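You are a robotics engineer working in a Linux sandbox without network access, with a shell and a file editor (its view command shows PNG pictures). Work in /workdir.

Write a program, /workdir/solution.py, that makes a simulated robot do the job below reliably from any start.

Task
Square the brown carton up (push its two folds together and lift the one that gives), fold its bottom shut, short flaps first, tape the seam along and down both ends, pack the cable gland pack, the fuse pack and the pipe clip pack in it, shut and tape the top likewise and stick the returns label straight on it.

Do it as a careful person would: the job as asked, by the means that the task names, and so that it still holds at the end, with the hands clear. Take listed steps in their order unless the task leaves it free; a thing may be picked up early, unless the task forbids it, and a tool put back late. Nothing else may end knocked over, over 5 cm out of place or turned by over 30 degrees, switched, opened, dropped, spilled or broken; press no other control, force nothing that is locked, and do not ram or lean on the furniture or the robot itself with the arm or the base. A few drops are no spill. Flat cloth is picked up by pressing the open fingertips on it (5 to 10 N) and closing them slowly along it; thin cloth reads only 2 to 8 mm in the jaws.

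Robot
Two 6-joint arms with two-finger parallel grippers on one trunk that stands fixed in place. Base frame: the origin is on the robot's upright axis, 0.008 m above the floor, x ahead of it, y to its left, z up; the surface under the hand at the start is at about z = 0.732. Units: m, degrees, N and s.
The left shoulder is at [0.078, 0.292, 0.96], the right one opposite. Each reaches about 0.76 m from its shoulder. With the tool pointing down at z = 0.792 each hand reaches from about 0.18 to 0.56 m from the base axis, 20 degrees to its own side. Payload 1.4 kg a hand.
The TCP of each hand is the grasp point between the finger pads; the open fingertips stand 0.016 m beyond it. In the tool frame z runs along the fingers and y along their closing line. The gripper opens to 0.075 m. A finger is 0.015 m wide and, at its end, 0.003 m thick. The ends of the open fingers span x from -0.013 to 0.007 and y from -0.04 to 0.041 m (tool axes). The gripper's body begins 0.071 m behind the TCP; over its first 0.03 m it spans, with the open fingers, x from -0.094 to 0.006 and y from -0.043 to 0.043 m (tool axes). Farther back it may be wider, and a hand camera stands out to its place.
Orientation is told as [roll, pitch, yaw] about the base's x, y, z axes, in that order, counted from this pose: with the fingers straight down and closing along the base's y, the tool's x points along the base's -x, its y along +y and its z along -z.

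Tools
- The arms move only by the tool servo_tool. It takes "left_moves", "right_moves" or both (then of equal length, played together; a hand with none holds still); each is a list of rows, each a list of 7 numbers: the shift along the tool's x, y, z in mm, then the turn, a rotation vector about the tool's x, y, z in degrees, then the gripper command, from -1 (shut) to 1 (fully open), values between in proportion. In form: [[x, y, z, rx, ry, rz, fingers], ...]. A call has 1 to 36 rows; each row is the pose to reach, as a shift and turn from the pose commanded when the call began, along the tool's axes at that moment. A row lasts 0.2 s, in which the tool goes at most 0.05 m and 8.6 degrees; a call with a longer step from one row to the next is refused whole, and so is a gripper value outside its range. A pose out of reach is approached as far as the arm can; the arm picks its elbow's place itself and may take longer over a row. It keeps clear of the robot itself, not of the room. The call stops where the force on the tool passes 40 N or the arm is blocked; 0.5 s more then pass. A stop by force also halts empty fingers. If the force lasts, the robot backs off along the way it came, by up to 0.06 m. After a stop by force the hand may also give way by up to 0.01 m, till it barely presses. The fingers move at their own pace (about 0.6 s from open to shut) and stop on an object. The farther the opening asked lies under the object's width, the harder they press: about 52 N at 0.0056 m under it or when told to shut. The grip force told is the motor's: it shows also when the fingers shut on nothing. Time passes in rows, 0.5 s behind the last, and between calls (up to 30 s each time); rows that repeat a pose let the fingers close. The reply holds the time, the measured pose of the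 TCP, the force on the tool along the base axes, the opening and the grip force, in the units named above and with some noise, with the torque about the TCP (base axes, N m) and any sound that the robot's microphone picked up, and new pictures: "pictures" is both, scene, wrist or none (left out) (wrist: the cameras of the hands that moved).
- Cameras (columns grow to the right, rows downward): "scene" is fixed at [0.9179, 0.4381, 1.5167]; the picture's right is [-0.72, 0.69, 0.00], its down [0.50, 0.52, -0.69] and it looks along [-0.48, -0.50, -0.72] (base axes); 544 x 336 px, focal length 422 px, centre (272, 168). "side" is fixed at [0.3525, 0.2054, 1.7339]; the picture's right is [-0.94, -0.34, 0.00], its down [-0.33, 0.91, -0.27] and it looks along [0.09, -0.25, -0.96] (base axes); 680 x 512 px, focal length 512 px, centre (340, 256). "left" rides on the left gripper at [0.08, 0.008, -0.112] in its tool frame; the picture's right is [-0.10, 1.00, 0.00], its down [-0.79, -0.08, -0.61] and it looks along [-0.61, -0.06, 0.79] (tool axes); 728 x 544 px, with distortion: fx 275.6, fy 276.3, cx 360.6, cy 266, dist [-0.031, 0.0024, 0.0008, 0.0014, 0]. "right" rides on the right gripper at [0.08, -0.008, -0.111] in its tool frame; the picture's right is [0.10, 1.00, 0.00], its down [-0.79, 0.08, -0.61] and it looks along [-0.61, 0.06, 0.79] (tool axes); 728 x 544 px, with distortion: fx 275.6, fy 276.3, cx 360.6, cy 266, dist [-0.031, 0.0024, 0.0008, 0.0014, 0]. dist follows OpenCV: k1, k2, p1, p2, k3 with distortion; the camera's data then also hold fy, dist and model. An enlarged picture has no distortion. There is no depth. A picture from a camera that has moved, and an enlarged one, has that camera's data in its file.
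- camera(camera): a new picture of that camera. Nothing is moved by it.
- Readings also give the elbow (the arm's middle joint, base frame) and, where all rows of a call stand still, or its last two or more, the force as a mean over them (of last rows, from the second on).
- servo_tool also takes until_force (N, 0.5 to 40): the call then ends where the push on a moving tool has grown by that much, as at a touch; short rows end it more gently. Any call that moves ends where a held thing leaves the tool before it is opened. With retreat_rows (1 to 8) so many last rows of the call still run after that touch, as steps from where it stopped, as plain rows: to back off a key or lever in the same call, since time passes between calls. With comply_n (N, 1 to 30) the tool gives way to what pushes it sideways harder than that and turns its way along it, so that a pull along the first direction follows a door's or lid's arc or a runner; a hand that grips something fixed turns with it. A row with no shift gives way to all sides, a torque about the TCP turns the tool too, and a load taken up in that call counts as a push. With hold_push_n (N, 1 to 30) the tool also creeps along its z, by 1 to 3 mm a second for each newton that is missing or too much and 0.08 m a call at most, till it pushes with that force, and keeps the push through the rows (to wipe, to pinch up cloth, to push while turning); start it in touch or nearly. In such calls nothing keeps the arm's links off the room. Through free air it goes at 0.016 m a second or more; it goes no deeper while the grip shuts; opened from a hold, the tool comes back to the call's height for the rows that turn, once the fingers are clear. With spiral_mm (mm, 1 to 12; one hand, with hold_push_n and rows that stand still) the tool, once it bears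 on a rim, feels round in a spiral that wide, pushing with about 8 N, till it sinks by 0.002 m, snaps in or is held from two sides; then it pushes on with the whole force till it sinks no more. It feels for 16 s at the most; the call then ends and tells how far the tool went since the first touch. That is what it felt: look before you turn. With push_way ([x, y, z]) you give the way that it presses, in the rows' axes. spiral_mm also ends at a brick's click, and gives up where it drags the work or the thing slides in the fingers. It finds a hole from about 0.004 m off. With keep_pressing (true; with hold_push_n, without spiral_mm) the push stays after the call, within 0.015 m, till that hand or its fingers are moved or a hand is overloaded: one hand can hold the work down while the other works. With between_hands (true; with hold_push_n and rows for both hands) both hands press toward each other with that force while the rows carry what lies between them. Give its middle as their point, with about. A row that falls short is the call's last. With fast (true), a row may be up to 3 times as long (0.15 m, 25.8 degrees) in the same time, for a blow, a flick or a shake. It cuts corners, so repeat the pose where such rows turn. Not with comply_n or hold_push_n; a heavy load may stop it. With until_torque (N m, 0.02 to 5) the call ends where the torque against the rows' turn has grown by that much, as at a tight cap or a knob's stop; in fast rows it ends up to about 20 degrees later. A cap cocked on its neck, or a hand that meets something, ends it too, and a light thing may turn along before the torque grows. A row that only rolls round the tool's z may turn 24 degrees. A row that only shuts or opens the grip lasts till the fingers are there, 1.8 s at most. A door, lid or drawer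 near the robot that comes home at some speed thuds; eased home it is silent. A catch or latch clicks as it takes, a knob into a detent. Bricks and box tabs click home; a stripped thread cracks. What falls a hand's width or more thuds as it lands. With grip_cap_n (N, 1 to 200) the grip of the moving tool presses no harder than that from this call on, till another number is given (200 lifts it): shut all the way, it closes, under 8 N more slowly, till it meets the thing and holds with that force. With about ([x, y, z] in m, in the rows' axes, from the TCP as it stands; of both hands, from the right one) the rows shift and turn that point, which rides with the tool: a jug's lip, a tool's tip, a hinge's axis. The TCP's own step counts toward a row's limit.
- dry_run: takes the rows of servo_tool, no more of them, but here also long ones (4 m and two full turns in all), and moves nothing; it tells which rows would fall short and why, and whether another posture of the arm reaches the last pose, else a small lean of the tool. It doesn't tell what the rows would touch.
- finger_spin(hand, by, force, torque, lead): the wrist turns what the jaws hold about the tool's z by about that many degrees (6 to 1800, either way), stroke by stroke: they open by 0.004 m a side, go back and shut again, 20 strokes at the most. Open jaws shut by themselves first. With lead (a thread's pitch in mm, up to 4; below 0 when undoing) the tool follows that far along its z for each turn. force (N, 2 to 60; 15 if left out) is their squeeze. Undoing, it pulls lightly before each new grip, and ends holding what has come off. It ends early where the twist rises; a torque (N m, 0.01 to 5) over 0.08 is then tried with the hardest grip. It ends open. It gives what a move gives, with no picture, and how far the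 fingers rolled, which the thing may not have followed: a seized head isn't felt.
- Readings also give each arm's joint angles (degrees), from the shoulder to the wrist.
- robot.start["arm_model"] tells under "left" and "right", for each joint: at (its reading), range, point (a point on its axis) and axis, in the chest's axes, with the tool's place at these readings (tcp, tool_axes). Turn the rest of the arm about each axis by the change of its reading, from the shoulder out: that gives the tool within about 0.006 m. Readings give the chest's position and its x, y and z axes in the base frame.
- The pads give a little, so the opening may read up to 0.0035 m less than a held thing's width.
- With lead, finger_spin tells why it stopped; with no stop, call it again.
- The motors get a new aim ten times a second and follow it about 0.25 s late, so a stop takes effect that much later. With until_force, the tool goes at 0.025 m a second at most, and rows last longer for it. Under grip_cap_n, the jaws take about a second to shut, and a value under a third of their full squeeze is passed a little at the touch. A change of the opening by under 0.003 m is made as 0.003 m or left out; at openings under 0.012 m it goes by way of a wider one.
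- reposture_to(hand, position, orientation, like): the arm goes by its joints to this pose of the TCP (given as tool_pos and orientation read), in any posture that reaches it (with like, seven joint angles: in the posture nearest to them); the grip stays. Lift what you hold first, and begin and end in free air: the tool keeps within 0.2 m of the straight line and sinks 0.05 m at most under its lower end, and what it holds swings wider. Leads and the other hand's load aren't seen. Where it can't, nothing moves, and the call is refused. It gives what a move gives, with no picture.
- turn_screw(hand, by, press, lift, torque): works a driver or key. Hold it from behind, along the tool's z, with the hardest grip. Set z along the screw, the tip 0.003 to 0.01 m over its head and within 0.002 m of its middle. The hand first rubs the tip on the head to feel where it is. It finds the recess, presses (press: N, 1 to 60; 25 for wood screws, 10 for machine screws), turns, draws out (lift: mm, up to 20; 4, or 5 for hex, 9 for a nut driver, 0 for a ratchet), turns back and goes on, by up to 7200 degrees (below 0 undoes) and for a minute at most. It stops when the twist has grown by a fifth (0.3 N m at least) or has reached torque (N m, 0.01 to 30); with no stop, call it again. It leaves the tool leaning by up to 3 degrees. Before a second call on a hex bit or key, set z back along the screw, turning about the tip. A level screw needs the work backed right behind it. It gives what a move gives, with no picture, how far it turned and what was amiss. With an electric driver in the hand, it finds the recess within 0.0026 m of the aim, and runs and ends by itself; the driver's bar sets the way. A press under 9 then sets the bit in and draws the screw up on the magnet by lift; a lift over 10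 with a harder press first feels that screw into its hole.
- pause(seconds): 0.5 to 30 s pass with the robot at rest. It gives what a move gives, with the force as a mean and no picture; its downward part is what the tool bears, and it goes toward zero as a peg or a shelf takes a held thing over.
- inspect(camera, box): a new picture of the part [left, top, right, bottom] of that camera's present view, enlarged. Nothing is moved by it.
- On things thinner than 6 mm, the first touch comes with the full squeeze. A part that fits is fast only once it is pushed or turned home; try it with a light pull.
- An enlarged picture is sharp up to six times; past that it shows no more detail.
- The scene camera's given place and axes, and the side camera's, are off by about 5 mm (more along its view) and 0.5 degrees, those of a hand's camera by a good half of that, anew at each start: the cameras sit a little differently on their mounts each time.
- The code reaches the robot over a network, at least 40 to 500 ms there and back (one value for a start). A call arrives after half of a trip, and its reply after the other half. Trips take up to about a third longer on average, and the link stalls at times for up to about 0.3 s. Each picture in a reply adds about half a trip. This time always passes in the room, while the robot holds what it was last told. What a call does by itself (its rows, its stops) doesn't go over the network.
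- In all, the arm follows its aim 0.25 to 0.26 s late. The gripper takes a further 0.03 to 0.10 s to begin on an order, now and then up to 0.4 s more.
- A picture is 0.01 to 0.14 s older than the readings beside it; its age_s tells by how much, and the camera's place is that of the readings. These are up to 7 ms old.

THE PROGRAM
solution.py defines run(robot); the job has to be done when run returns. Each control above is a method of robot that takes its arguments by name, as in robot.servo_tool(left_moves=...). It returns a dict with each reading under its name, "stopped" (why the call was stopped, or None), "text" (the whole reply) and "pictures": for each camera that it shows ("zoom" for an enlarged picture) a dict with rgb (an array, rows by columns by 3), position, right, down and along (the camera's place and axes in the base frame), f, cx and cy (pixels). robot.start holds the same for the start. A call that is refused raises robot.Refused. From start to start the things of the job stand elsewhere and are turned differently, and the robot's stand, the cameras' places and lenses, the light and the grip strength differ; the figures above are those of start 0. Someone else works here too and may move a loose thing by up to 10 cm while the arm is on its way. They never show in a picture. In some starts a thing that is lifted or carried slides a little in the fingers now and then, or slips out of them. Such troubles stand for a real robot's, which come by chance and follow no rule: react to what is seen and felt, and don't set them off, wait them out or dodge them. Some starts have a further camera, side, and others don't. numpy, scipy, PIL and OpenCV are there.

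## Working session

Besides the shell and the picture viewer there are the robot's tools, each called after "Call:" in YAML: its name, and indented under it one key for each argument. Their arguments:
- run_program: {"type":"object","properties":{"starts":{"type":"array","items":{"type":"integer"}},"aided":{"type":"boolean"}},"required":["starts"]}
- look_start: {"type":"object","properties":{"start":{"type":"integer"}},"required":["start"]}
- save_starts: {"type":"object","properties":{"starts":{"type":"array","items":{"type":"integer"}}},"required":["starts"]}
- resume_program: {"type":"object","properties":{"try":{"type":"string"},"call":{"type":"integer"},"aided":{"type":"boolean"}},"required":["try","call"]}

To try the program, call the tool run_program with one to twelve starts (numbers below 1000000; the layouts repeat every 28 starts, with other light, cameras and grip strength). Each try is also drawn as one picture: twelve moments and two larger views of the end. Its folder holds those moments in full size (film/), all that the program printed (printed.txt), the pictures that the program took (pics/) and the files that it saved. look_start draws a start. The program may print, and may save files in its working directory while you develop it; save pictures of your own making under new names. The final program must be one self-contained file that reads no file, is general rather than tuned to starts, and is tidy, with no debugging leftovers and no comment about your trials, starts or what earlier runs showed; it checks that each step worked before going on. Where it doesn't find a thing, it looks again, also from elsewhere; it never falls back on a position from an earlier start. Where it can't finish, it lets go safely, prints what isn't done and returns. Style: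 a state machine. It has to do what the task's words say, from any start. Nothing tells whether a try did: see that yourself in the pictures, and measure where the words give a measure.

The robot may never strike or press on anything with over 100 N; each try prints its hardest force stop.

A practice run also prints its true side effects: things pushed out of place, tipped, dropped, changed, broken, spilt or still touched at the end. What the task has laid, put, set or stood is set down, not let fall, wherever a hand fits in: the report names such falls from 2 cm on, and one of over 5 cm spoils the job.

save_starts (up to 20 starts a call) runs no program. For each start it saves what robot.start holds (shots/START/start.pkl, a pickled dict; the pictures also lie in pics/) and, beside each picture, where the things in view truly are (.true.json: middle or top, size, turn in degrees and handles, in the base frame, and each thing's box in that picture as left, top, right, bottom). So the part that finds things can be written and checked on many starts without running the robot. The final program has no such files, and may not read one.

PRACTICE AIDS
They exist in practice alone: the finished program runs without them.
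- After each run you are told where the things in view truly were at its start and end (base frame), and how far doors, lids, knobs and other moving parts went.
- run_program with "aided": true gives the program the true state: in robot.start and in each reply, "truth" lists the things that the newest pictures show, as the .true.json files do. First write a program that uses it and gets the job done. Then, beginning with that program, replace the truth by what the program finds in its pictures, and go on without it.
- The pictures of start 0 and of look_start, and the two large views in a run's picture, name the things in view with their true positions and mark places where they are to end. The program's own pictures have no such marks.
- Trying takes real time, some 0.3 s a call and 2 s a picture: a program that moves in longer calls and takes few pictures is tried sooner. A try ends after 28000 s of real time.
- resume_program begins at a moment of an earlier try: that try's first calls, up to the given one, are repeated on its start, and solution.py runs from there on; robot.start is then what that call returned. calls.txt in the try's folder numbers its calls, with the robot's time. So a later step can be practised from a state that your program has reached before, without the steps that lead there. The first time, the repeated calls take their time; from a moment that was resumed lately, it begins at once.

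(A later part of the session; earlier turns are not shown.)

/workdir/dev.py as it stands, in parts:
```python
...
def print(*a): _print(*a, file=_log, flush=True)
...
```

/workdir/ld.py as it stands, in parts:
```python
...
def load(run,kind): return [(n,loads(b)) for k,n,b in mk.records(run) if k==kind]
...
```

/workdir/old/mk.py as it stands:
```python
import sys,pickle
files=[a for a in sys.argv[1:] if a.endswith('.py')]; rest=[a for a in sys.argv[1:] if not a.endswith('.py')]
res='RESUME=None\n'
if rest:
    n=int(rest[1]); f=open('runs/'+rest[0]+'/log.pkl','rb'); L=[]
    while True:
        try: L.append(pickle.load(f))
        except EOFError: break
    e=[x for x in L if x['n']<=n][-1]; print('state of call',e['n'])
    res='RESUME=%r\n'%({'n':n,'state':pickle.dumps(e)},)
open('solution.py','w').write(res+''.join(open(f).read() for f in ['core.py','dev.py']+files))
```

View /workdir/v/m2.png

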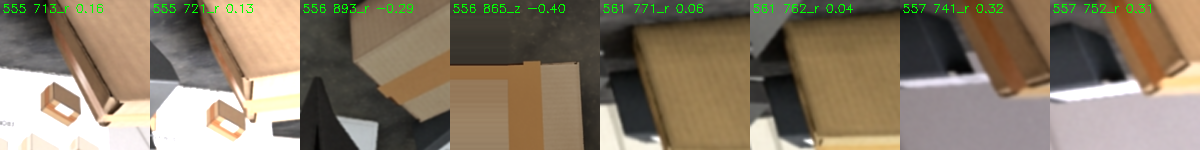

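Call:
run_program:
  starts: [563,564,565,566,567,568]

```text
start 563: the program ran to its end; ended at 1012 s after 749 calls; force stops 0; side effects: none; picture: runs/206_start563/film.png
truly, at the start (base frame, m): brown carton middle [0.524, -0.245, 0.74], turned -117.0 degrees; cable gland pack middle [0.476, 0.131, 0.758], turned 18.0 degrees; brown carton inside top [0.484, -0.224, 0.816], turned -117.0 degrees; fuse pack middle [0.309, -0.086, 0.748], turned -89.0 degrees; pipe clip pack middle [0.457, 0.026, 0.757], turned -88.0 degrees; returns label middle [0.585, 0.075, 0.813], turned -93.0 degrees; brown carton back bottom flap middle [0.376, -0.337, 0.749], turned to 0.0 degrees (shut 90.0, open 0.0); brown carton front bottom flap middle [0.445, -0.204, 0.74], turned to 0.0 degrees (shut 90.0, open 0.0); brown carton left bottom flap middle [0.465, -0.174, 0.746], turned to 0.0 degrees (shut 90.0, open 0.0); brown carton back wall middle [0.455, -0.378, 0.749], turned to 178.0 degrees (shut 90.0, open 0.0); brown carton left wall middle [0.54, -0.214, 0.746], turned to 2.0 degrees (shut 90.0, open 0.0); brown carton back top flap middle [0.533, -0.419, 0.749], turned to 0.0 degrees (shut 90.0, open 0.0); brown carton front top flap middle [0.603, -0.286, 0.74], turned to 0.0 degrees (shut 90.0, open 0.0); brown carton left top flap middle [0.615, -0.253, 0.746], turned to 0.0 degrees (shut 90.0, open 0.0)
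truly, at the end (base frame, m): brown carton middle [0.488, -0.048, 0.79], turned -43.0 degrees; cable gland pack middle [0.496, -0.107, 0.765], turned -53.0 degrees; brown carton inside top [0.436, -0.104, 0.746], turned -43.0 degrees; fuse pack middle [0.474, -0.141, 0.794], turned -44.0 degrees; pipe clip pack middle [0.45, -0.162, 0.764], turned -43.0 degrees; returns label middle [0.466, -0.081, 0.843], turned -132.0 degrees; brown carton back top flap middle [0.414, -0.136, 0.841], turned to 90.2 degrees (shut 90.0, open 0.0); brown carton back wall middle [0.388, -0.164, 0.79], turned to 92.0 degrees (shut 90.0, open 0.0); brown carton right top flap middle [0.491, -0.157, 0.837], turned to 90.0 degrees (shut 90.0, open 0.0); brown carton left top flap middle [0.385, -0.055, 0.837], turned to 90.0 degrees (shut 90.0, open 0.0); brown carton front top flap middle [0.462, -0.076, 0.841], turned to 90.3 degrees (shut 90.0, open 0.0); brown carton right wall middle [0.52, -0.182, 0.79], turned to 88.0 degrees (shut 90.0, open 0.0); brown carton back bottom flap middle [0.414, -0.136, 0.74], turned to 90.0 degrees (shut 90.0, open 0.0); brown carton left wall middle [0.356, -0.03, 0.79], turned to 88.0 degrees (shut 90.0, open 0.0); brown carton left bottom flap middle [0.385, -0.055, 0.743], turned to 89.7 degrees (shut 90.0, open 0.0); brown carton front bottom flap middle [0.462, -0.076, 0.74], turned to 90.0 degrees (shut 90.0, open 0.0)
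truly, parts that move: brown carton back bottom flap turns from 90 (shut) to 0 (open) degrees: 0 at the start, -15 to 90.3 on the way, 90 at the end; brown carton front bottom flap turns from 90 (shut) to 0 (open) degrees: 0 at the start, -2.7 to 90.3 on the way, 90 at the end; brown carton left bottom flap turns from 90 (shut) to 0 (open) degrees: 0 at the start, 0 to 119.7 on the way, 89.7 at the end; brown carton back wall turns from 90 (shut) to 0 (open) degrees: 178 at the start, 45 to 178 on the way, 92 at the end; brown carton left wall turns from 90 (shut) to 0 (open) degrees: 2 at the start, 2 to 135 on the way, 88 at the end; brown carton back top flap turns from 90 (shut) to 0 (open) degrees: 0 at the start, -0.4 to 90.3 on the way, 90.2 at the end; brown carton front top flap turns from 90 (shut) to 0 (open) degrees: 0 at the start, -8.8 to 90.3 on the way, 90.3 at the end; brown carton left top flap turns from 90 (shut) to 0 (open) degrees: 0 at the start, 0 to 116.6 on the way, 90 at the end
The job is done.

start 564: the program ran to its end; ended at 1291 s after 726 calls; force stops 0; side effects: none; picture: runs/206_start564/film.png
truly, at the start (base frame, m): brown carton middle [0.506, -0.135, 0.732], turned -99.0 degrees; cable gland pack middle [0.426, 0.119, 0.75], turned -104.0 degrees; brown carton inside top [0.462, -0.129, 0.809], turned -99.0 degrees; fuse pack middle [0.558, 0.279, 0.74], turned 93.0 degrees; pipe clip pack middle [0.435, 0.22, 0.749], turned 162.0 degrees; returns label middle [0.623, 0.134, 0.805], turned -97.0 degrees; brown carton left bottom flap middle [0.427, -0.088, 0.738], turned to 0.0 degrees (shut 90.0, open 0.0); brown carton front bottom flap middle [0.418, -0.122, 0.732], turned to 0.0 degrees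 (shut 90.0, open 0.0); brown carton back bottom flap middle [0.395, -0.27, 0.741], turned to 0.0 degrees (shut 90.0, open 0.0); brown carton left wall middle [0.511, -0.101, 0.738], turned to 2.0 degrees (shut 90.0, open 0.0); brown carton right bottom flap middle [0.394, -0.305, 0.735], turned to -0.0 degrees (shut 90.0, open 0.0); brown carton back wall middle [0.483, -0.283, 0.741], turned to 178.0 degrees (shut 90.0, open 0.0); label feeder middle [0.648, 0.131, 0.768], turned -97.0 degrees; brown carton right wall middle [0.478, -0.318, 0.735], turned to 2.0 degrees (shut 90.0, open 0.0); brown carton left top flap middle [0.595, -0.113, 0.738], turned to 0.0 degrees (shut 90.0, open 0.0); brown carton front top flap middle [0.594, -0.149, 0.732], turned to 0.0 degrees (shut 90.0, open 0.0)
truly, at the end (base frame, m): brown carton middle [0.49, -0.035, 0.783], turned -42.0 degrees; cable gland pack middle [0.502, -0.094, 0.757], turned -49.0 degrees; brown carton inside top [0.439, -0.092, 0.738], turned -42.0 degrees; fuse pack middle [0.48, -0.127, 0.787], turned 137.0 degrees; pipe clip pack middle [0.451, -0.146, 0.756], turned 140.0 degrees; returns label middle [0.465, -0.066, 0.835], turned -132.0 degrees; brown carton back top flap middle [0.418, -0.124, 0.833], turned to 90.2 degrees (shut 90.0, open 0.0); brown carton back wall middle [0.392, -0.153, 0.783], turned to 92.2 degrees (shut 90.0, open 0.0); brown carton right top flap middle [0.496, -0.144, 0.829], turned to 90.0 degrees (shut 90.0, open 0.0); brown carton left top flap middle [0.387, -0.044, 0.829], turned to 90.0 degrees (shut 90.0, open 0.0); brown carton front top flap middle [0.465, -0.063, 0.833], turned to 90.3 degrees (shut 90.0, open 0.0); brown carton right wall middle [0.525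, -0.168, 0.783], turned to 87.8 degrees (shut 90.0, open 0.0); brown carton back bottom flap middle [0.418, -0.124, 0.732], turned to 90.0 degrees (shut 90.0, open 0.0); brown carton left wall middle [0.358, -0.019, 0.783], turned to 87.8 degrees (shut 90.0, open 0.0); brown carton left bottom flap middle [0.387, -0.044, 0.736], turned to 89.7 degrees (shut 90.0, open 0.0); blue tape gun middle [0.5, -0.521, 0.759], turned 1.0 degrees
truly, parts that move: brown carton left bottom flap turns from 90 (shut) to 0 (open) degrees: 0 at the start, 0 to 112.1 on the way, 89.7 at the end; brown carton front bottom flap turns from 90 (shut) to 0 (open) degrees: 0 at the start, -0.1 to 90.3 on the way, 90 at the end; brown carton back bottom flap turns from 90 (shut) to 0 (open) degrees: 0 at the start, -7.4 to 90.3 on the way, 90 at the end; brown carton left wall turns from 90 (shut) to 0 (open) degrees: 2 at the start, 2 to 135 on the way, 87.8 at the end; brown carton right bottom flap turns from 90 (shut) to 0 (open) degrees: -0 at the start, -0 to 117.1 on the way, 89.7 at the end; brown carton back wall turns from 90 (shut) to 0 (open) degrees: 178 at the start, 45 to 178 on the way, 92.2 at the end; brown carton right wall turns from 90 (shut) to 0 (open) degrees: 2 at the start, 2 to 135 on the way, 87.8 at the end; brown carton left top flap turns from 90 (shut) to 0 (open) degrees: 0 at the start, 0 to 116.7 on the way, 90 at the end
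The job is done.

start 565: the program ran to its end; ended at 982 s after 750 calls; force stops 0; side effects: none; picture: runs/206_start565/film.png
truly, at the start (base frame, m): brown carton middle [0.491, -0.109, 0.742], turned -91.0 degrees; cable gland pack middle [0.472, 0.134, 0.76], turned -115.0 degrees; brown carton inside top [0.446, -0.108, 0.819], turned -91.0 degrees; fuse pack middle [0.538, 0.29, 0.75], turned -139.0 degrees; pipe clip pack middle [0.41, 0.298, 0.759], turned 146.0 degrees; returns label middle [0.645, 0.103, 0.815], turned -100.0 degrees; brown carton left bottom flap middle [0.406, -0.072, 0.748], turned to 0.0 degrees (shut 90.0, open 0.0); brown carton front bottom flap middle [0.402, -0.107, 0.742], turned to 0.0 degrees (shut 90.0, open 0.0); brown carton back bottom flap middle [0.399, -0.257, 0.751], turned to 0.0 degrees (shut 90.0, open 0.0); brown carton left wall middle [0.491, -0.074, 0.748], turned to 2.0 degrees (shut 90.0, open 0.0); brown carton right bottom flap middle [0.402, -0.292, 0.744], turned to -0.0 degrees (shut 90.0, open 0.0); brown carton back wall middle [0.488, -0.259, 0.751], turned to 178.0 degrees (shut 90.0, open 0.0); brown carton right wall middle [0.487, -0.294, 0.744], turned to 2.0 degrees (shut 90.0, open 0.0); brown carton left top flap middle [0.576, -0.075, 0.748], turned to 0.0 degrees (shut 90.0, open 0.0); brown carton front top flap middle [0.579, -0.11, 0.742], turned to 0.0 degrees (shut 90.0, open 0.0); brown carton back top flap middle [0.577, -0.26, 0.751], turned to 0.0 degrees (shut 90.0, open 0.0)
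truly, at the end (base frame, m): brown carton middle [0.499, -0.035, 0.792], turned -44.0 degrees; cable gland pack middle [0.507, -0.096, 0.767], turned -50.0 degrees; brown carton inside top [0.446, -0.091, 0.748], turned -44.0 degrees; fuse pack middle [0.489, -0.127, 0.797], turned 135.0 degrees; pipe clip pack middle [0.458, -0.144, 0.766], turned 137.0 degrees; returns label middle [0.472, -0.067, 0.845], turned -133.0 degrees; brown carton back top flap middle [0.423, -0.122, 0.843], turned to 90.2 degrees (shut 90.0, open 0.0); brown carton back wall middle [0.397, -0.15, 0.792], turned to 92.1 degrees (shut 90.0, open 0.0); brown carton right top flap middle [0.501, -0.144, 0.839], turned to 90.0 degrees (shut 90.0, open 0.0); brown carton left top flap middle [0.396, -0.041, 0.839], turned to 90.0 degrees (shut 90.0, open 0.0); brown carton front top flap middle [0.473, -0.063, 0.843], turned to 90.3 degrees (shut 90.0, open 0.0); brown carton right wall middle [0.529, -0.169, 0.792], turned to 87.9 degrees (shut 90.0, open 0.0); brown carton back bottom flap middle [0.423, -0.122, 0.742], turned to 90.0 degrees (shut 90.0, open 0.0); brown carton left wall middle [0.367, -0.015, 0.792], turned to 87.9 degrees (shut 90.0, open 0.0); brown carton left bottom flap middle [0.396, -0.041, 0.746], turned to 89.7 degrees (shut 90.0, open 0.0); brown carton front bottom flap middle [0.473, -0.063, 0.742], turned to 90.0 degrees (shut 90.0, open 0.0)
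truly, parts that move: brown carton left bottom flap turns from 90 (shut) to 0 (open) degrees: 0 at the start, 0 to 112 on the way, 89.7 at the end; brown carton front bottom flap turns from 90 (shut) to 0 (open) degrees: 0 at the start, -3.3 to 90.3 on the way, 90 at the end; brown carton back bottom flap turns from 90 (shut) to 0 (open) degrees: 0 at the start, -8.7 to 90.3 on the way, 90 at the end; brown carton left wall turns from 90 (shut) to 0 (open) degrees: 2 at the start, 2 to 135 on the way, 87.9 at the end; brown carton right bottom flap turns from 90 (shut) to 0 (open) degrees: -0 at the start, -0 to 114.3 on the way, 89.7 at the end; brown carton back wall turns from 90 (shut) to 0 (open) degrees: 178 at the start, 45 to 178 on the way, 92.1 at the end; brown carton right wall turns from 90 (shut) to 0 (open) degrees: 2 at the start, 2 to 135 on the way, 87.9 at the end; brown carton left top flap turns from 90 (shut) to 0 (open) degrees: 0 at the start, 0 to 112.2 on the way, 90 at the end
The job is done.

start 566: the program ran to its end; ended at 1242 s after 737 calls; force stops 0; side effects: none; picture: runs/206_start566/film.png
truly, at the start (base frame, m): brown carton middle [0.315, -0.141, 0.749], turned -139.0 degrees; cable gland pack middle [0.383, 0.107, 0.767], turned -81.0 degrees; brown carton inside top [0.286, -0.108, 0.826], turned -139.0 degrees; fuse pack middle [0.493, 0.05, 0.757], turned -87.0 degrees; pipe clip pack middle [0.618, 0.135, 0.766], turned -108.0 degrees; returns label middle [0.623, -0.066, 0.822], turned -108.0 degrees; brown carton left wall middle [0.342, -0.119, 0.756], turned to 2.0 degrees (shut 90.0, open 0.0); brown carton left bottom flap middle [0.286, -0.054, 0.756], turned to 0.0 degrees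 (shut 90.0, open 0.0); brown carton front bottom flap middle [0.257, -0.074, 0.749], turned to 0.0 degrees (shut 90.0, open 0.0); brown carton left top flap middle [0.397, -0.183, 0.756], turned to 0.0 degrees (shut 90.0, open 0.0); brown carton front top flap middle [0.373, -0.209, 0.749], turned to 0.0 degrees (shut 90.0, open 0.0); brown carton back wall middle [0.201, -0.239, 0.758], turned to 178.0 degrees (shut 90.0, open 0.0); brown carton back bottom flap middle [0.143, -0.171, 0.758], turned to 0.0 degrees (shut 90.0, open 0.0); brown carton back top flap middle [0.259, -0.306, 0.758], turned to 0.0 degrees (shut 90.0, open 0.0); label feeder middle [0.648, -0.074, 0.785], turned -108.0 degrees; blue tape gun middle [0.203, -0.498, 0.776], turned -9.0 degrees
truly, at the end (base frame, m): brown carton middle [0.453, -0.081, 0.8], turned -44.0 degrees; cable gland pack middle [0.458, -0.139, 0.774], turned -49.0 degrees; brown carton inside top [0.4, -0.136, 0.755], turned -44.0 degrees; fuse pack middle [0.438, -0.172, 0.804], turned -46.0 degrees; pipe clip pack middle [0.419, -0.192, 0.773], turned 139.0 degrees; returns label middle [0.427, -0.111, 0.852], turned -133.0 degrees; brown carton back top flap middle [0.376, -0.167, 0.85], turned to 90.2 degrees (shut 90.0, open 0.0); brown carton back wall middle [0.35, -0.194, 0.8], turned to 91.7 degrees (shut 90.0, open 0.0); brown carton right top flap middle [0.454, -0.189, 0.846], turned to 90.0 degrees (shut 90.0, open 0.0); brown carton left top flap middle [0.349, -0.086, 0.846], turned to 90.0 degrees (shut 90.0, open 0.0); brown carton front top flap middle [0.427, -0.108, 0.85], turned to 90.3 degrees (shut 90.0, open 0.0); brown carton right wall middle [0.482, -0.215, 0.8], turned to 88.3 degrees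 (shut 90.0, open 0.0); brown carton back bottom flap middle [0.376, -0.167, 0.749], turned to 90.0 degrees (shut 90.0, open 0.0); brown carton left wall middle [0.321, -0.06, 0.8], turned to 88.3 degrees (shut 90.0, open 0.0); blue tape gun middle [0.208, -0.502, 0.776], turned -9.0 degrees; brown carton left bottom flap middle [0.349, -0.086, 0.753], turned to 89.7 degrees (shut 90.0, open 0.0)
truly, parts that move: brown carton left wall turns from 90 (shut) to 0 (open) degrees: 2 at the start, 2 to 135 on the way, 88.3 at the end; brown carton left bottom flap turns from 90 (shut) to 0 (open) degrees: 0 at the start, 0 to 114 on the way, 89.7 at the end; brown carton front bottom flap turns from 90 (shut) to 0 (open) degrees: 0 at the start, 0 to 90.3 on the way, 90 at the end; brown carton left top flap turns from 90 (shut) to 0 (open) degrees: 0 at the start, 0 to 113.3 on the way, 90 at the end; brown carton front top flap turns from 90 (shut) to 0 (open) degrees: 0 at the start, -8.6 to 90.3 on the way, 90.3 at the end; brown carton back wall turns from 90 (shut) to 0 (open) degrees: 178 at the start, 45 to 178 on the way, 91.7 at the end; brown carton back bottom flap turns from 90 (shut) to 0 (open) degrees: 0 at the start, -12.8 to 90.3 on the way, 90 at the end; brown carton back top flap turns from 90 (shut) to 0 (open) degrees: 0 at the start, -0.3 to 90.3 on the way, 90.2 at the end
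The job is done.

start 567: the program ran to its end; ended at 1232 s after 725 calls; force stops 0; side effects: none; picture: runs/206_start567/film.png
truly, at the start (base frame, m): brown carton middle [0.401, -0.127, 0.735], turned -62.0 degrees; cable gland pack middle [0.374, 0.167, 0.753], turned 176.0 degrees; brown carton inside top [0.362, -0.148, 0.811], turned -62.0 degrees; fuse pack middle [0.369, 0.064, 0.743], turned -73.0 degrees; pipe clip pack middle [0.408, 0.316, 0.752], turned -126.0 degrees; returns label middle [0.578, 0.112, 0.808], turned -60.0 degrees; brown carton left bottom flap middle [0.31, -0.136, 0.741], turned to 0.0 degrees (shut 90.0, open 0.0); brown carton front bottom flap middle [0.323, -0.169, 0.735], turned to 0.0 degrees (shut 90.0, open 0.0); brown carton left wall middle [0.385, -0.096, 0.741], turned to 2.0 degrees (shut 90.0, open 0.0); brown carton back bottom flap middle [0.395, -0.301, 0.744], turned to 0.0 degrees (shut 90.0, open 0.0); brown carton back wall middle [0.473, -0.259, 0.744], turned to 178.0 degrees (shut 90.0, open 0.0); brown carton left top flap middle [0.459, -0.056, 0.741], turned to 0.0 degrees (shut 90.0, open 0.0); brown carton front top flap middle [0.48, -0.085, 0.735], turned to 0.0 degrees (shut 90.0, open 0.0); brown carton right bottom flap middle [0.415, -0.33, 0.737], turned to -0.0 degrees (shut 90.0, open 0.0); brown carton back top flap middle [0.551, -0.216, 0.744], turned to 0.0 degrees (shut 90.0, open 0.0); label feeder middle [0.6, 0.125, 0.77], turned -60.0 degrees
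truly, at the end (base frame, m): brown carton middle [0.492, -0.035, 0.785], turned -43.0 degrees; cable gland pack middle [0.497, -0.098, 0.76], turned 136.0 degrees; brown carton inside top [0.44, -0.091, 0.741], turned -43.0 degrees; fuse pack middle [0.483, -0.13, 0.79], turned -44.0 degrees; pipe clip pack middle [0.456, -0.152, 0.759], turned 139.0 degrees; returns label middle [0.472, -0.072, 0.838], turned -132.0 degrees; brown carton back top flap middle [0.417, -0.122, 0.836], turned to 90.2 degrees (shut 90.0, open 0.0); brown carton back wall middle [0.391, -0.15, 0.785], turned to 92.1 degrees (shut 90.0, open 0.0); brown carton right top flap middle [0.494, -0.144, 0.832], turned to 90.0 degrees (shut 90.0, open 0.0); brown carton left top flap middle [0.389, -0.041, 0.832], turned to 90.0 degrees (shut 90.0, open 0.0); brown carton front top flap middle [0.466, -0.062, 0.836], turned to 90.3 degrees (shut 90.0, open 0.0); brown carton right wall middle [0.523, -0.169, 0.785], turned to 87.9 degrees (shut 90.0, open 0.0); brown carton back bottom flap middle [0.417, -0.122, 0.735], turned to 90.0 degrees (shut 90.0, open 0.0); brown carton left wall middle [0.36, -0.016, 0.785], turned to 87.9 degrees (shut 90.0, open 0.0); brown carton left bottom flap middle [0.389, -0.041, 0.738], turned to 89.7 degrees (shut 90.0, open 0.0); brown carton front bottom flap middle [0.466, -0.062, 0.735], turned to 90.0 degrees (shut 90.0, open 0.0)
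truly, parts that move: brown carton left bottom flap turns from 90 (shut) to 0 (open) degrees: 0 at the start, 0 to 114 on the way, 89.7 at the end; brown carton front bottom flap turns from 90 (shut) to 0 (open) degrees: 0 at the start, -2.4 to 90.3 on the way, 90 at the end; brown carton left wall turns from 90 (shut) to 0 (open) degrees: 2 at the start, 2 to 135 on the way, 87.9 at the end; brown carton back bottom flap turns from 90 (shut) to 0 (open) degrees: 0 at the start, -7.8 to 90.3 on the way, 90 at the end; brown carton back wall turns from 90 (shut) to 0 (open) degrees: 178 at the start, 45 to 178 on the way, 92.1 at the end; brown carton left top flap turns from 90 (shut) to 0 (open) degrees: 0 at the start, 0 to 115.1 on the way, 90 at the end; brown carton front top flap turns from 90 (shut) to 0 (open) degrees: 0 at the start, -9.7 to 90.3 on the way, 90.3 at the end; brown carton right bottom flap turns from 90 (shut) to 0 (open) degrees: -0 at the start, -0 to 112.2 on the way, 89.7 at the end
The job is done.

start 568: the program ran to its end; ended at 441 s after 218 calls; force stops 0; side effects: pk gun on the floor; picture: runs/206_start568/film.png
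truly, at the start (base frame, m): brown carton middle [0.355, 0.005, 0.741], turned -73.0 degrees; cable gland pack middle [0.27, 0.205, 0.759], turned -87.0 degrees; brown carton inside top [0.313, -0.009, 0.817], turned -73.0 degrees; fuse pack middle [0.366, 0.348, 0.749], turned 54.0 degrees; pipe clip pack middle [0.441, 0.25, 0.758], turned -70.0 degrees; returns label middle [0.556, 0.269, 0.814], turned -81.0 degrees; brown carton left bottom flap middle [0.264, 0.013, 0.747], turned to 0.0 degrees (shut 90.0, open 0.0); brown carton front bottom flap middle [0.27, -0.022, 0.741], turned to 0.0 degrees (shut 90.0, open 0.0); brown carton left wall middle [0.345, 0.038, 0.747], turned to 2.0 degrees (shut 90.0, open 0.0); brown carton back bottom flap middle [0.315, -0.165, 0.75], turned to 0.0 degrees (shut 90.0, open 0.0); brown carton back wall middle [0.4, -0.138, 0.75], turned to 178.0 degrees (shut 90.0, open 0.0); brown carton right bottom flap middle [0.329, -0.197, 0.743], turned to -0.0 degrees (shut 90.0, open 0.0); brown carton left top flap middle [0.426, 0.064, 0.747], turned to 0.0 degrees (shut 90.0, open 0.0); brown carton front top flap middle [0.44, 0.031, 0.741], turned to 0.0 degrees (shut 90.0, open 0.0); brown carton right wall middle [0.41, -0.172, 0.743], turned to 2.0 degrees (shut 90.0, open 0.0); brown carton back top flap middle [0.485, -0.112, 0.75], turned to 0.0 degrees (shut 90.0, open 0.0)
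truly, at the end (base frame, m): brown carton middle [0.38, -0.137, 0.865], turned -46.0 degrees; cable gland pack middle [0.27, 0.205, 0.759], turned -87.0 degrees; brown carton inside top [0.435, -0.083, 0.91], turned -46.0 degrees; fuse pack middle [0.366, 0.348, 0.749], turned 54.0 degrees; pipe clip pack middle [0.441, 0.25, 0.758], turned -70.0 degrees; returns label middle [0.556, 0.269, 0.814], turned -81.0 degrees; brown carton front bottom flap middle [0.38, -0.137, 0.954], turned to 0.2 degrees (shut 90.0, open 0.0); brown carton right bottom flap middle [0.513, -0.163, 0.95], turned to -0.0 degrees (shut 90.0, open 0.0); brown carton right wall middle [0.513, -0.163, 0.865], turned to 89.7 degrees (shut 90.0, open 0.0); brown carton left bottom flap middle [0.357, -0.003, 0.95], turned to 0.0 degrees (shut 90.0, open 0.0); brown carton front top flap middle [0.38, -0.136, 0.776], turned to 1.3 degrees (shut 90.0, open 0.0); brown carton back bottom flap middle [0.491, -0.029, 0.954], turned to -1.5 degrees (shut 90.0, open 0.0); brown carton left wall middle [0.357, -0.003, 0.865], turned to 89.7 degrees (shut 90.0, open 0.0); brown carton right top flap middle [0.513, -0.163, 0.78], turned to 0.0 degrees (shut 90.0, open 0.0); brown carton back wall middle [0.49, -0.03, 0.865], turned to 90.3 degrees (shut 90.0, open 0.0); label feeder middle [0.582, 0.273, 0.776], turned -81.0 degrees
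truly, parts that move: brown carton left bottom flap turns from 90 (shut) to 0 (open) degrees: 0 at the start, 0 to 0 on the way, 0 at the end; brown carton front bottom flap turns from 90 (shut) to 0 (open) degrees: 0 at the start, 0 to 0.2 on the way, 0.2 at the end; brown carton left wall turns from 90 (shut) to 0 (open) degrees: 2 at the start, 2 to 135 on the way, 89.7 at the end; brown carton back bottom flap turns from 90 (shut) to 0 (open) degrees: 0 at the start, -8.1 to 0 on the way, -1.5 at the end; brown carton back wall turns from 90 (shut) to 0 (open) degrees: 178 at the start, 45 to 178 on the way, 90.3 at the end; brown carton right bottom flap turns from 90 (shut) to 0 (open) degrees: -0 at the start, -0 to -0 on the way, -0 at the end; brown carton left top flap turns from 90 (shut) to 0 (open) degrees: 0 at the start, 0 to 0 on the way, 0 at the end; brown carton front top flap turns from 90 (shut) to 0 (open) degrees: 0 at the start, 0 to 1.3 on the way, 1.3 at the end
turn_gun: the tape gun is not to be seen
recover: the tape gun is not to be seen
recover: the tape gun is not to be seen
recover: the tape gun is not to be seen
Not done: fold the bottom, tape the bottom, pack the cable gland pack, pack the fuse pack, pack the pipe clip pack, fold the top, tape the top, put the tape gun back, stick the label on straight.
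```

```bash
cd /workdir && cmp solution.py old/final_205.py && sed -n '120,200p' runs/206_start568/calls.txt | cut -c1-200; ls runs/206_start568/pics/*.png | sed 's/.*\///' | tr '\n' ' '; timeout 500 python3 ver.py 206 563 564 565 566 567 2>&1 | tail -5
```

```text
120 220.7 s camera
121 221.1 s camera
122 226.2 s servo_tool
123 226.5 s camera
124 227.7 s servo_tool
125 228.7 s servo_tool
126 229.7 s servo_tool
127 230.7 s servo_tool
128 232.4 s servo_tool
129 233.4 s servo_tool
130 236.2 s servo_tool
131 237.6 s servo_tool
132 237.9 s camera
133 241.5 s servo_tool
134 241.7 s camera
135 242.9 s servo_tool
136 244.1 s servo_tool
137 245.1 s servo_tool
138 247.7 s servo_tool
139 249.7 s servo_tool
140 249.9 s inspect
141 250.3 s camera
142 250.8 s camera
143 252.4 s servo_tool
144 252.7 s camera
145 255.9 s servo_tool
146 256.1 s camera
147 258.8 s servo_tool
148 259.0 s camera
149 265.7 s servo_tool
150 266.0 s camera
151 268.7 s servo_tool
152 268.9 s camera
153 271.8 s servo_tool
154 272.1 s camera
155 277.2 s servo_tool
156 277.4 s camera
157 278.6 s servo_tool
158 281.2 s servo_tool
159 282.4 s servo_tool
160 285.6 s servo_tool
161 286.6 s servo_tool
162 288.4 s servo_tool
163 288.6 s camera
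164 291.4 s servo_tool
165 291.7 s camera
166 296.0 s servo_tool
167 296.2 s camera
168 302.1 s servo_tool
169 302.4 s camera
170 309.1 s servo_tool
171 309.4 s camera
172 316.3 s servo_tool
173 316.5 s camera
174 327.9 s servo_tool
175 328.2 s camera
176 334.3 s servo_tool
177 335.3 s servo_tool
178 336.2 s servo_tool
179 339.4 s servo_tool
180 340.4 s servo_tool
181 342.2 s servo_tool
182 342.5 s camera
183 345.7 s servo_tool
184 346.0 s camera
185 347.9 s servo_tool
186 348.2 s camera
187 356.3 s servo_tool
188 356.6 s camera
189 362.1 s servo_tool
190 362.4 s camera
191 368.3 s servo_tool
192 368.6 s camera
193 378.4 s servo_tool
194 378.6 s camera
195 384.8 s servo_tool
196 385.8 s servo_tool
197 386.8 s servo_tool
198 389.6 s servo_tool
199 390.6 s servo_tool
200 392.4 s servo_tool
000_left.png 000_right.png 000_scene.png 000_side.png 003_scene.png 004_right.png 005_left.png 006_side.png 007_scene.png 008_side.png 010_left.png 013_left.png 016_left.png 018_left.png 021_left.png 024_left.png 026_left.png 029_left.png 031_left.png 034_left.png 036_left.png 038_right.png 041_right.png 043_right.png 045_right.png 048_right.png 051_right.png 053_right.png 056_right.png 058_right.png 061_right.png 063_right.png 064_zoom.png 066_zoom.png 067_zoom.png 069_zoom.png 070_right.png 074_left.png 081_zoom.png 082_zoom.png 083_left.png 084_right.png 088_zoom.png 089_zoom.png 090_left.png 091_right.png 118_zoom.png 119_zoom.png 120_left.png 122_right.png 126_zoom.png 127_zoom.png 128_left.png 129_right.png 141_zoom.png 142_zoom.png 144_left.png 145_right.png 147_right.png 157_right.png 159_right.png 166_zoom.png 167_left.png 168_right.png 170_right.png 172_right.png 175_right.png 177_right.png 179_right.png 181_right.png 184_right.png 191_right.png 193_right.png 196_right.png 198_right.png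 200_right.png 203_right.png 205_right.png 213_right.png 215_right.png 217_right.png 220_right.png 222_right.png 224_right.png 227_right.png 234_right.png 236_right.png 239_right.png 241_right.png 243_right.png 245_right.png 248_right.png 
```

View /workdir/runs/206_start568/film.png

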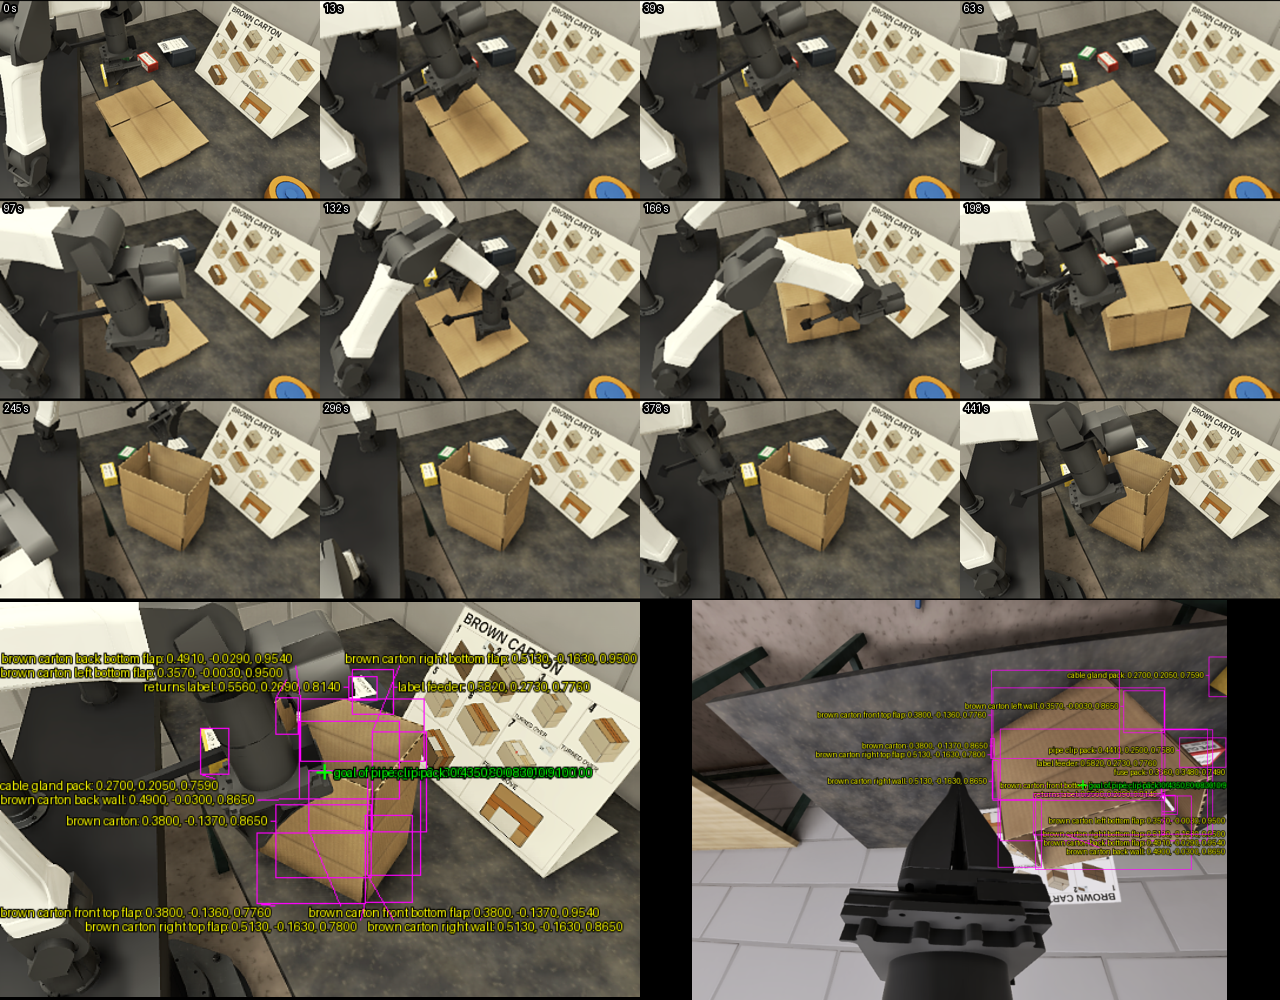

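```bash
cd /workdir && python3 - <<'E'
import cv2,json,numpy as np
ims=[]
for n in ['147_right','157_right','159_right','166_zoom','168_right','170_right']:
    f='runs/206_start568/pics/'+n
    d=json.load(open(f+'.json')); print(n,np.round(d['position'],3),np.round(d['along'],2))
    im=cv2.resize(cv2.imread(f+'.png'),(480,360)); cv2.putText(im,n,(4,18),0,.6,(0,255,0),2); ims.append(im)
cv2.imwrite('v/g568.png',np.vstack([np.hstack(ims[:3]),np.hstack(ims[3:])]))
E
sed -n 1,90p step3.py; grep -n "def turn_gun" -A 22 job*.py
```

```text
147_right [ 0.447 -0.496  0.868] [ 0.92  0.13 -0.36]
157_right [ 0.476 -0.498  0.829] [ 0.92  0.13 -0.37]
159_right [ 0.133 -0.59   0.839] [ 0.8   0.48 -0.35]
166_zoom [0.637 0.137 1.784] [-0.24 -0.17 -0.96]
168_right [ 0.104 -0.602  0.887] [ 0.8   0.48 -0.36]
170_right [ 0.096 -0.584  0.994] [ 0.73  0.44 -0.51]


# ---------------------------------------------------------------- the tape gun

ON_WALL, ON_TOP = 0.1255, 0.064                             # the roller's axis in the carton's frame
LEG, SEAM = (0.006, 0.023, 0.041), np.linspace(0.104, -0.101, 12)     # where it presses the tape on
RUBS = ((0, 0.002, 4.5), (0, 0.003, 5.5), (3, 0.002, 5.5), (-6, 0.002, 5.5), (9, 0, 7), (-12, 0, 7), (6, 0.005, 8))


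def gun_hold(tilt, facing, back=0.0):
    return pose([-0.085 - back, -0.02, 0.02 + back / 10], aim(sin(tilt) * X - cos(tilt) * Z, y=-facing * Y))


WORKING_HOLD = gun_hold(20, 1)


def moving_holds(up=1):
    """Ways to take the gun by its handle as it lies hub up or down. Taken with the jaws askew, it rights itself between them."""
    grips = ([(tilt, -1, 0) for tilt in range(10, 61, 10)] + [(0, -1, 0.015), (50, -1, 0.04), (60, -1, 0.04)] * int(up > 0)
             + [(tilt, 1, 0) for tilt in range(-30, 61, 10)])
    ways = [(*grip, roll) for grip in grips for roll in (-28, -16, -8, 0, 8, 16, 28)]
    held = np.array([shifted(gun_hold(*grip), max(0, 0.025 * sin(abs(roll)) - 0.005) * Z) for *grip, roll in ways])
    cost = [((tilt - 15) / 40) ** 2 + (roll / 10) ** 2 + 45 * back + 1.5 * (facing + 1) for tilt, facing, back, roll in ways]
    posture = pose() if up > 0 else shifted(turned(pose(), WORKING_HOLD[:3, 3], X, 180), [-0.035, 0, 0.007])
    return Holds(posture @ [turned(T, T[:3, 3], X, way[-1]) for T, way in zip(held, ways)], posture @ held, np.array(cost))


def gun_at(B, x, z, pitch):
    """The gun with its roller at a place in the plane of the seam and its handle leading to the left."""
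    return B @ at(x * X + z * Z, aim(-Y, x=cos(45 - pitch) * X - sin(45 - pitch) * Z), ROLLER)[0]


def gun_spots(room, work, step, yaws):
    """Places beside the carton where the gun could lie, and a cost for how tight they are."""
    spots = places(np.arange(0.26, 0.62, step), np.arange(-0.68, -0.3, step), yaws, room.z)
    around = room.around(room.gun) + [Block(work, (0.3, 0.2, 0.5))]
    outline = np.vstack([disc(0.055, (0, 0.009, 0.02)), ROLLER, HANDLE])
    inset = np.array([room.inset(app(T, [(0, 0, 0), ROLLER, (-0.1, -0.02, 0)])).min() for T in spots])
    cost = (np.exp((0.03 - spacing(spots, outline, around[1:])) / 0.02) + np.exp((0.03 - inset) / 0.015)
            + np.exp((-0.55 - app(inv(room.edge), spots[:, :3, 3])[:, 1]) / 0.02))
    return spots, cost, around


def plan_park(arm, room, work):
    """A plan to lay the gun beside the carton, turned so that the arm can take it in the working hold."""
    spots, cost, around = gun_spots(room, work, 0.02, range(10, 91, 10))
    cost = rate_holds(arm, spots @ WORKING_HOLD, around, GUN.gap, cost + np.exp((20 - arm.leeway(spots @ WORKING_HOLD)) / 8))
    best = np.argsort(cost)[:150]
    return plan_carry(arm, room.gun, moving_holds(), spots[best], around, cost[best])


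def gun_balls(arm, gun, B, stations):
    """The balls of the arm with the gun at some stations of its run, and those of the arm alone."""
    poses = np.array([gun_at(B, *station) @ WORKING_HOLD for station in stations])
    balls = gun.burden(copy(arm), WORKING_HOLD).balls(ik(arm.sign, poses)[0], GUN.width)
    first, bare = 2 * len(FINGER_BALLS) + len(HAND_BALLS), balls.copy()
    bare[:, first:first + len(GUN.balls)] = bare[:, :1]
    return np.reshape([balls, bare], (2, -1, 4))


def plan_steady(arms, gun, B, around, wary):
    """A left fingertip holds the carton down while the roller presses on its left end. The nearer to the middle, the
    less the carton turns, but the robot also keeps the arms apart as they are commanded, for which `wary` adds to the
    margin. Returns the pose and the force."""
    R, off = gripping(-Z, 51)
    spots = np.array([(x, y, 0.0525) for x in (-0.09, -0.07, -0.05, -0.03) for y in (0.03, 0.045, 0.06)])
    poses, cost = at(app(B, spots), R).reshape(-1, 4, 4), np.add.outer(2 * off, 25 * spots[:, 1] - 15 * spots[:, 0]).ravel()
    other = gun_balls(arms[1], gun, B, [(-0.133, 0.042, 5), (-ON_WALL, LEG[0], 5)])
    for force, margin in ((17, 0.018 + wary), (13, 0.014 + wary), (11, 0.004 + wary), (8, 0.004)):
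        with suppress(Setback):
            options = Options(arms[0], np.stack([poses, arms[0].pressing(poses, -force * Z)], 1),
                              [around + carton_blocks(B, SHUT), []], 0, cost, 1000)
            return options.best(other + [[[0, 0, 0, 0.004]], [[0, 0, 0, margin]]]).poses[0], force
    raise Setback('there is no room to hold the carton')


def plan_cut(arm, gun, B, around, other):
    """The gun is drawn on from the end of its run, to wherever there is room."""
    ways = [(y, z, pitch) for y in (-1, -0.5, 0) for z in (0, 0.5) for pitch in (5, -10, -25)]
    poses = [[shifted(gun_at(B, -ON_WALL, LEG[0], pitch), 0.135 * B[:3, :3] @ unit([-1, y, z])) @ gun.held] for y, z, pitch in ways]
    return Options(arm, poses, [around], arm.gap, np.array([z - y / 2 for y, z, _ in ways])).best(other.balls(other.q)[None])


def plan_return(arm, gun, home, around):
    steps = places((-0.028, -0.014, 0, 0.014), (-0.014, 0, 0.014), (-18, -9, 0, 9), 0)
    spots = home @ pose(gun.middle) @ steps @ pose(-gun.middle)
    cost = [np.dot(apart(T, pose()), [60, 0.08]) for T in steps] + np.exp((0.04 - spacing(spots, GUN.balls[:, :3], around[1:])) / 0.01)
    return plan_carry(arm, gun, moving_holds(), spots, around, cost)


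job3.py:6:    def turn_gun(self):
job3.py-7-        """The wrist cannot take the gun in the working hold as it lies, so it is first laid down turned."""
job3.py-8-        gun = self.room.gun
job3.py-9-        self.park = self.fetch(self.right, gun, lambda: plan_park(self.right, self.room, self.work))
job3.py-10-        self.home = gun.T if self.home is None else self.home
job3.py-11-        self.put(self.right, gun, self.park)
job3.py-12-        return self.fold_short_flaps
job3.py-13-
job3.py-14-    def take_gun(self):
job3.py-15-        gun, holds = self.room.gun, Holds(WORKING_HOLD[None], WORKING_HOLD[None], 0)
job3.py-16-
job3.py-17-        def planner():
job3.py-18-            return plan_carry(self.right, gun, holds, gun.T[None], self.obstacles(gun))
job3.py-19-
job3.py-20-        self.centre((1, 3))
job3.py-21-        try:
job3.py-22-            planner()
job3.py-23-        except Setback:
job3.py-24-            self.turn_gun()
job3.py-25-        self.fetch(self.right, gun, planner)
job3.py-26-        return self.cover
job3.py-27-
job3.py-28-    def cover(self):
```

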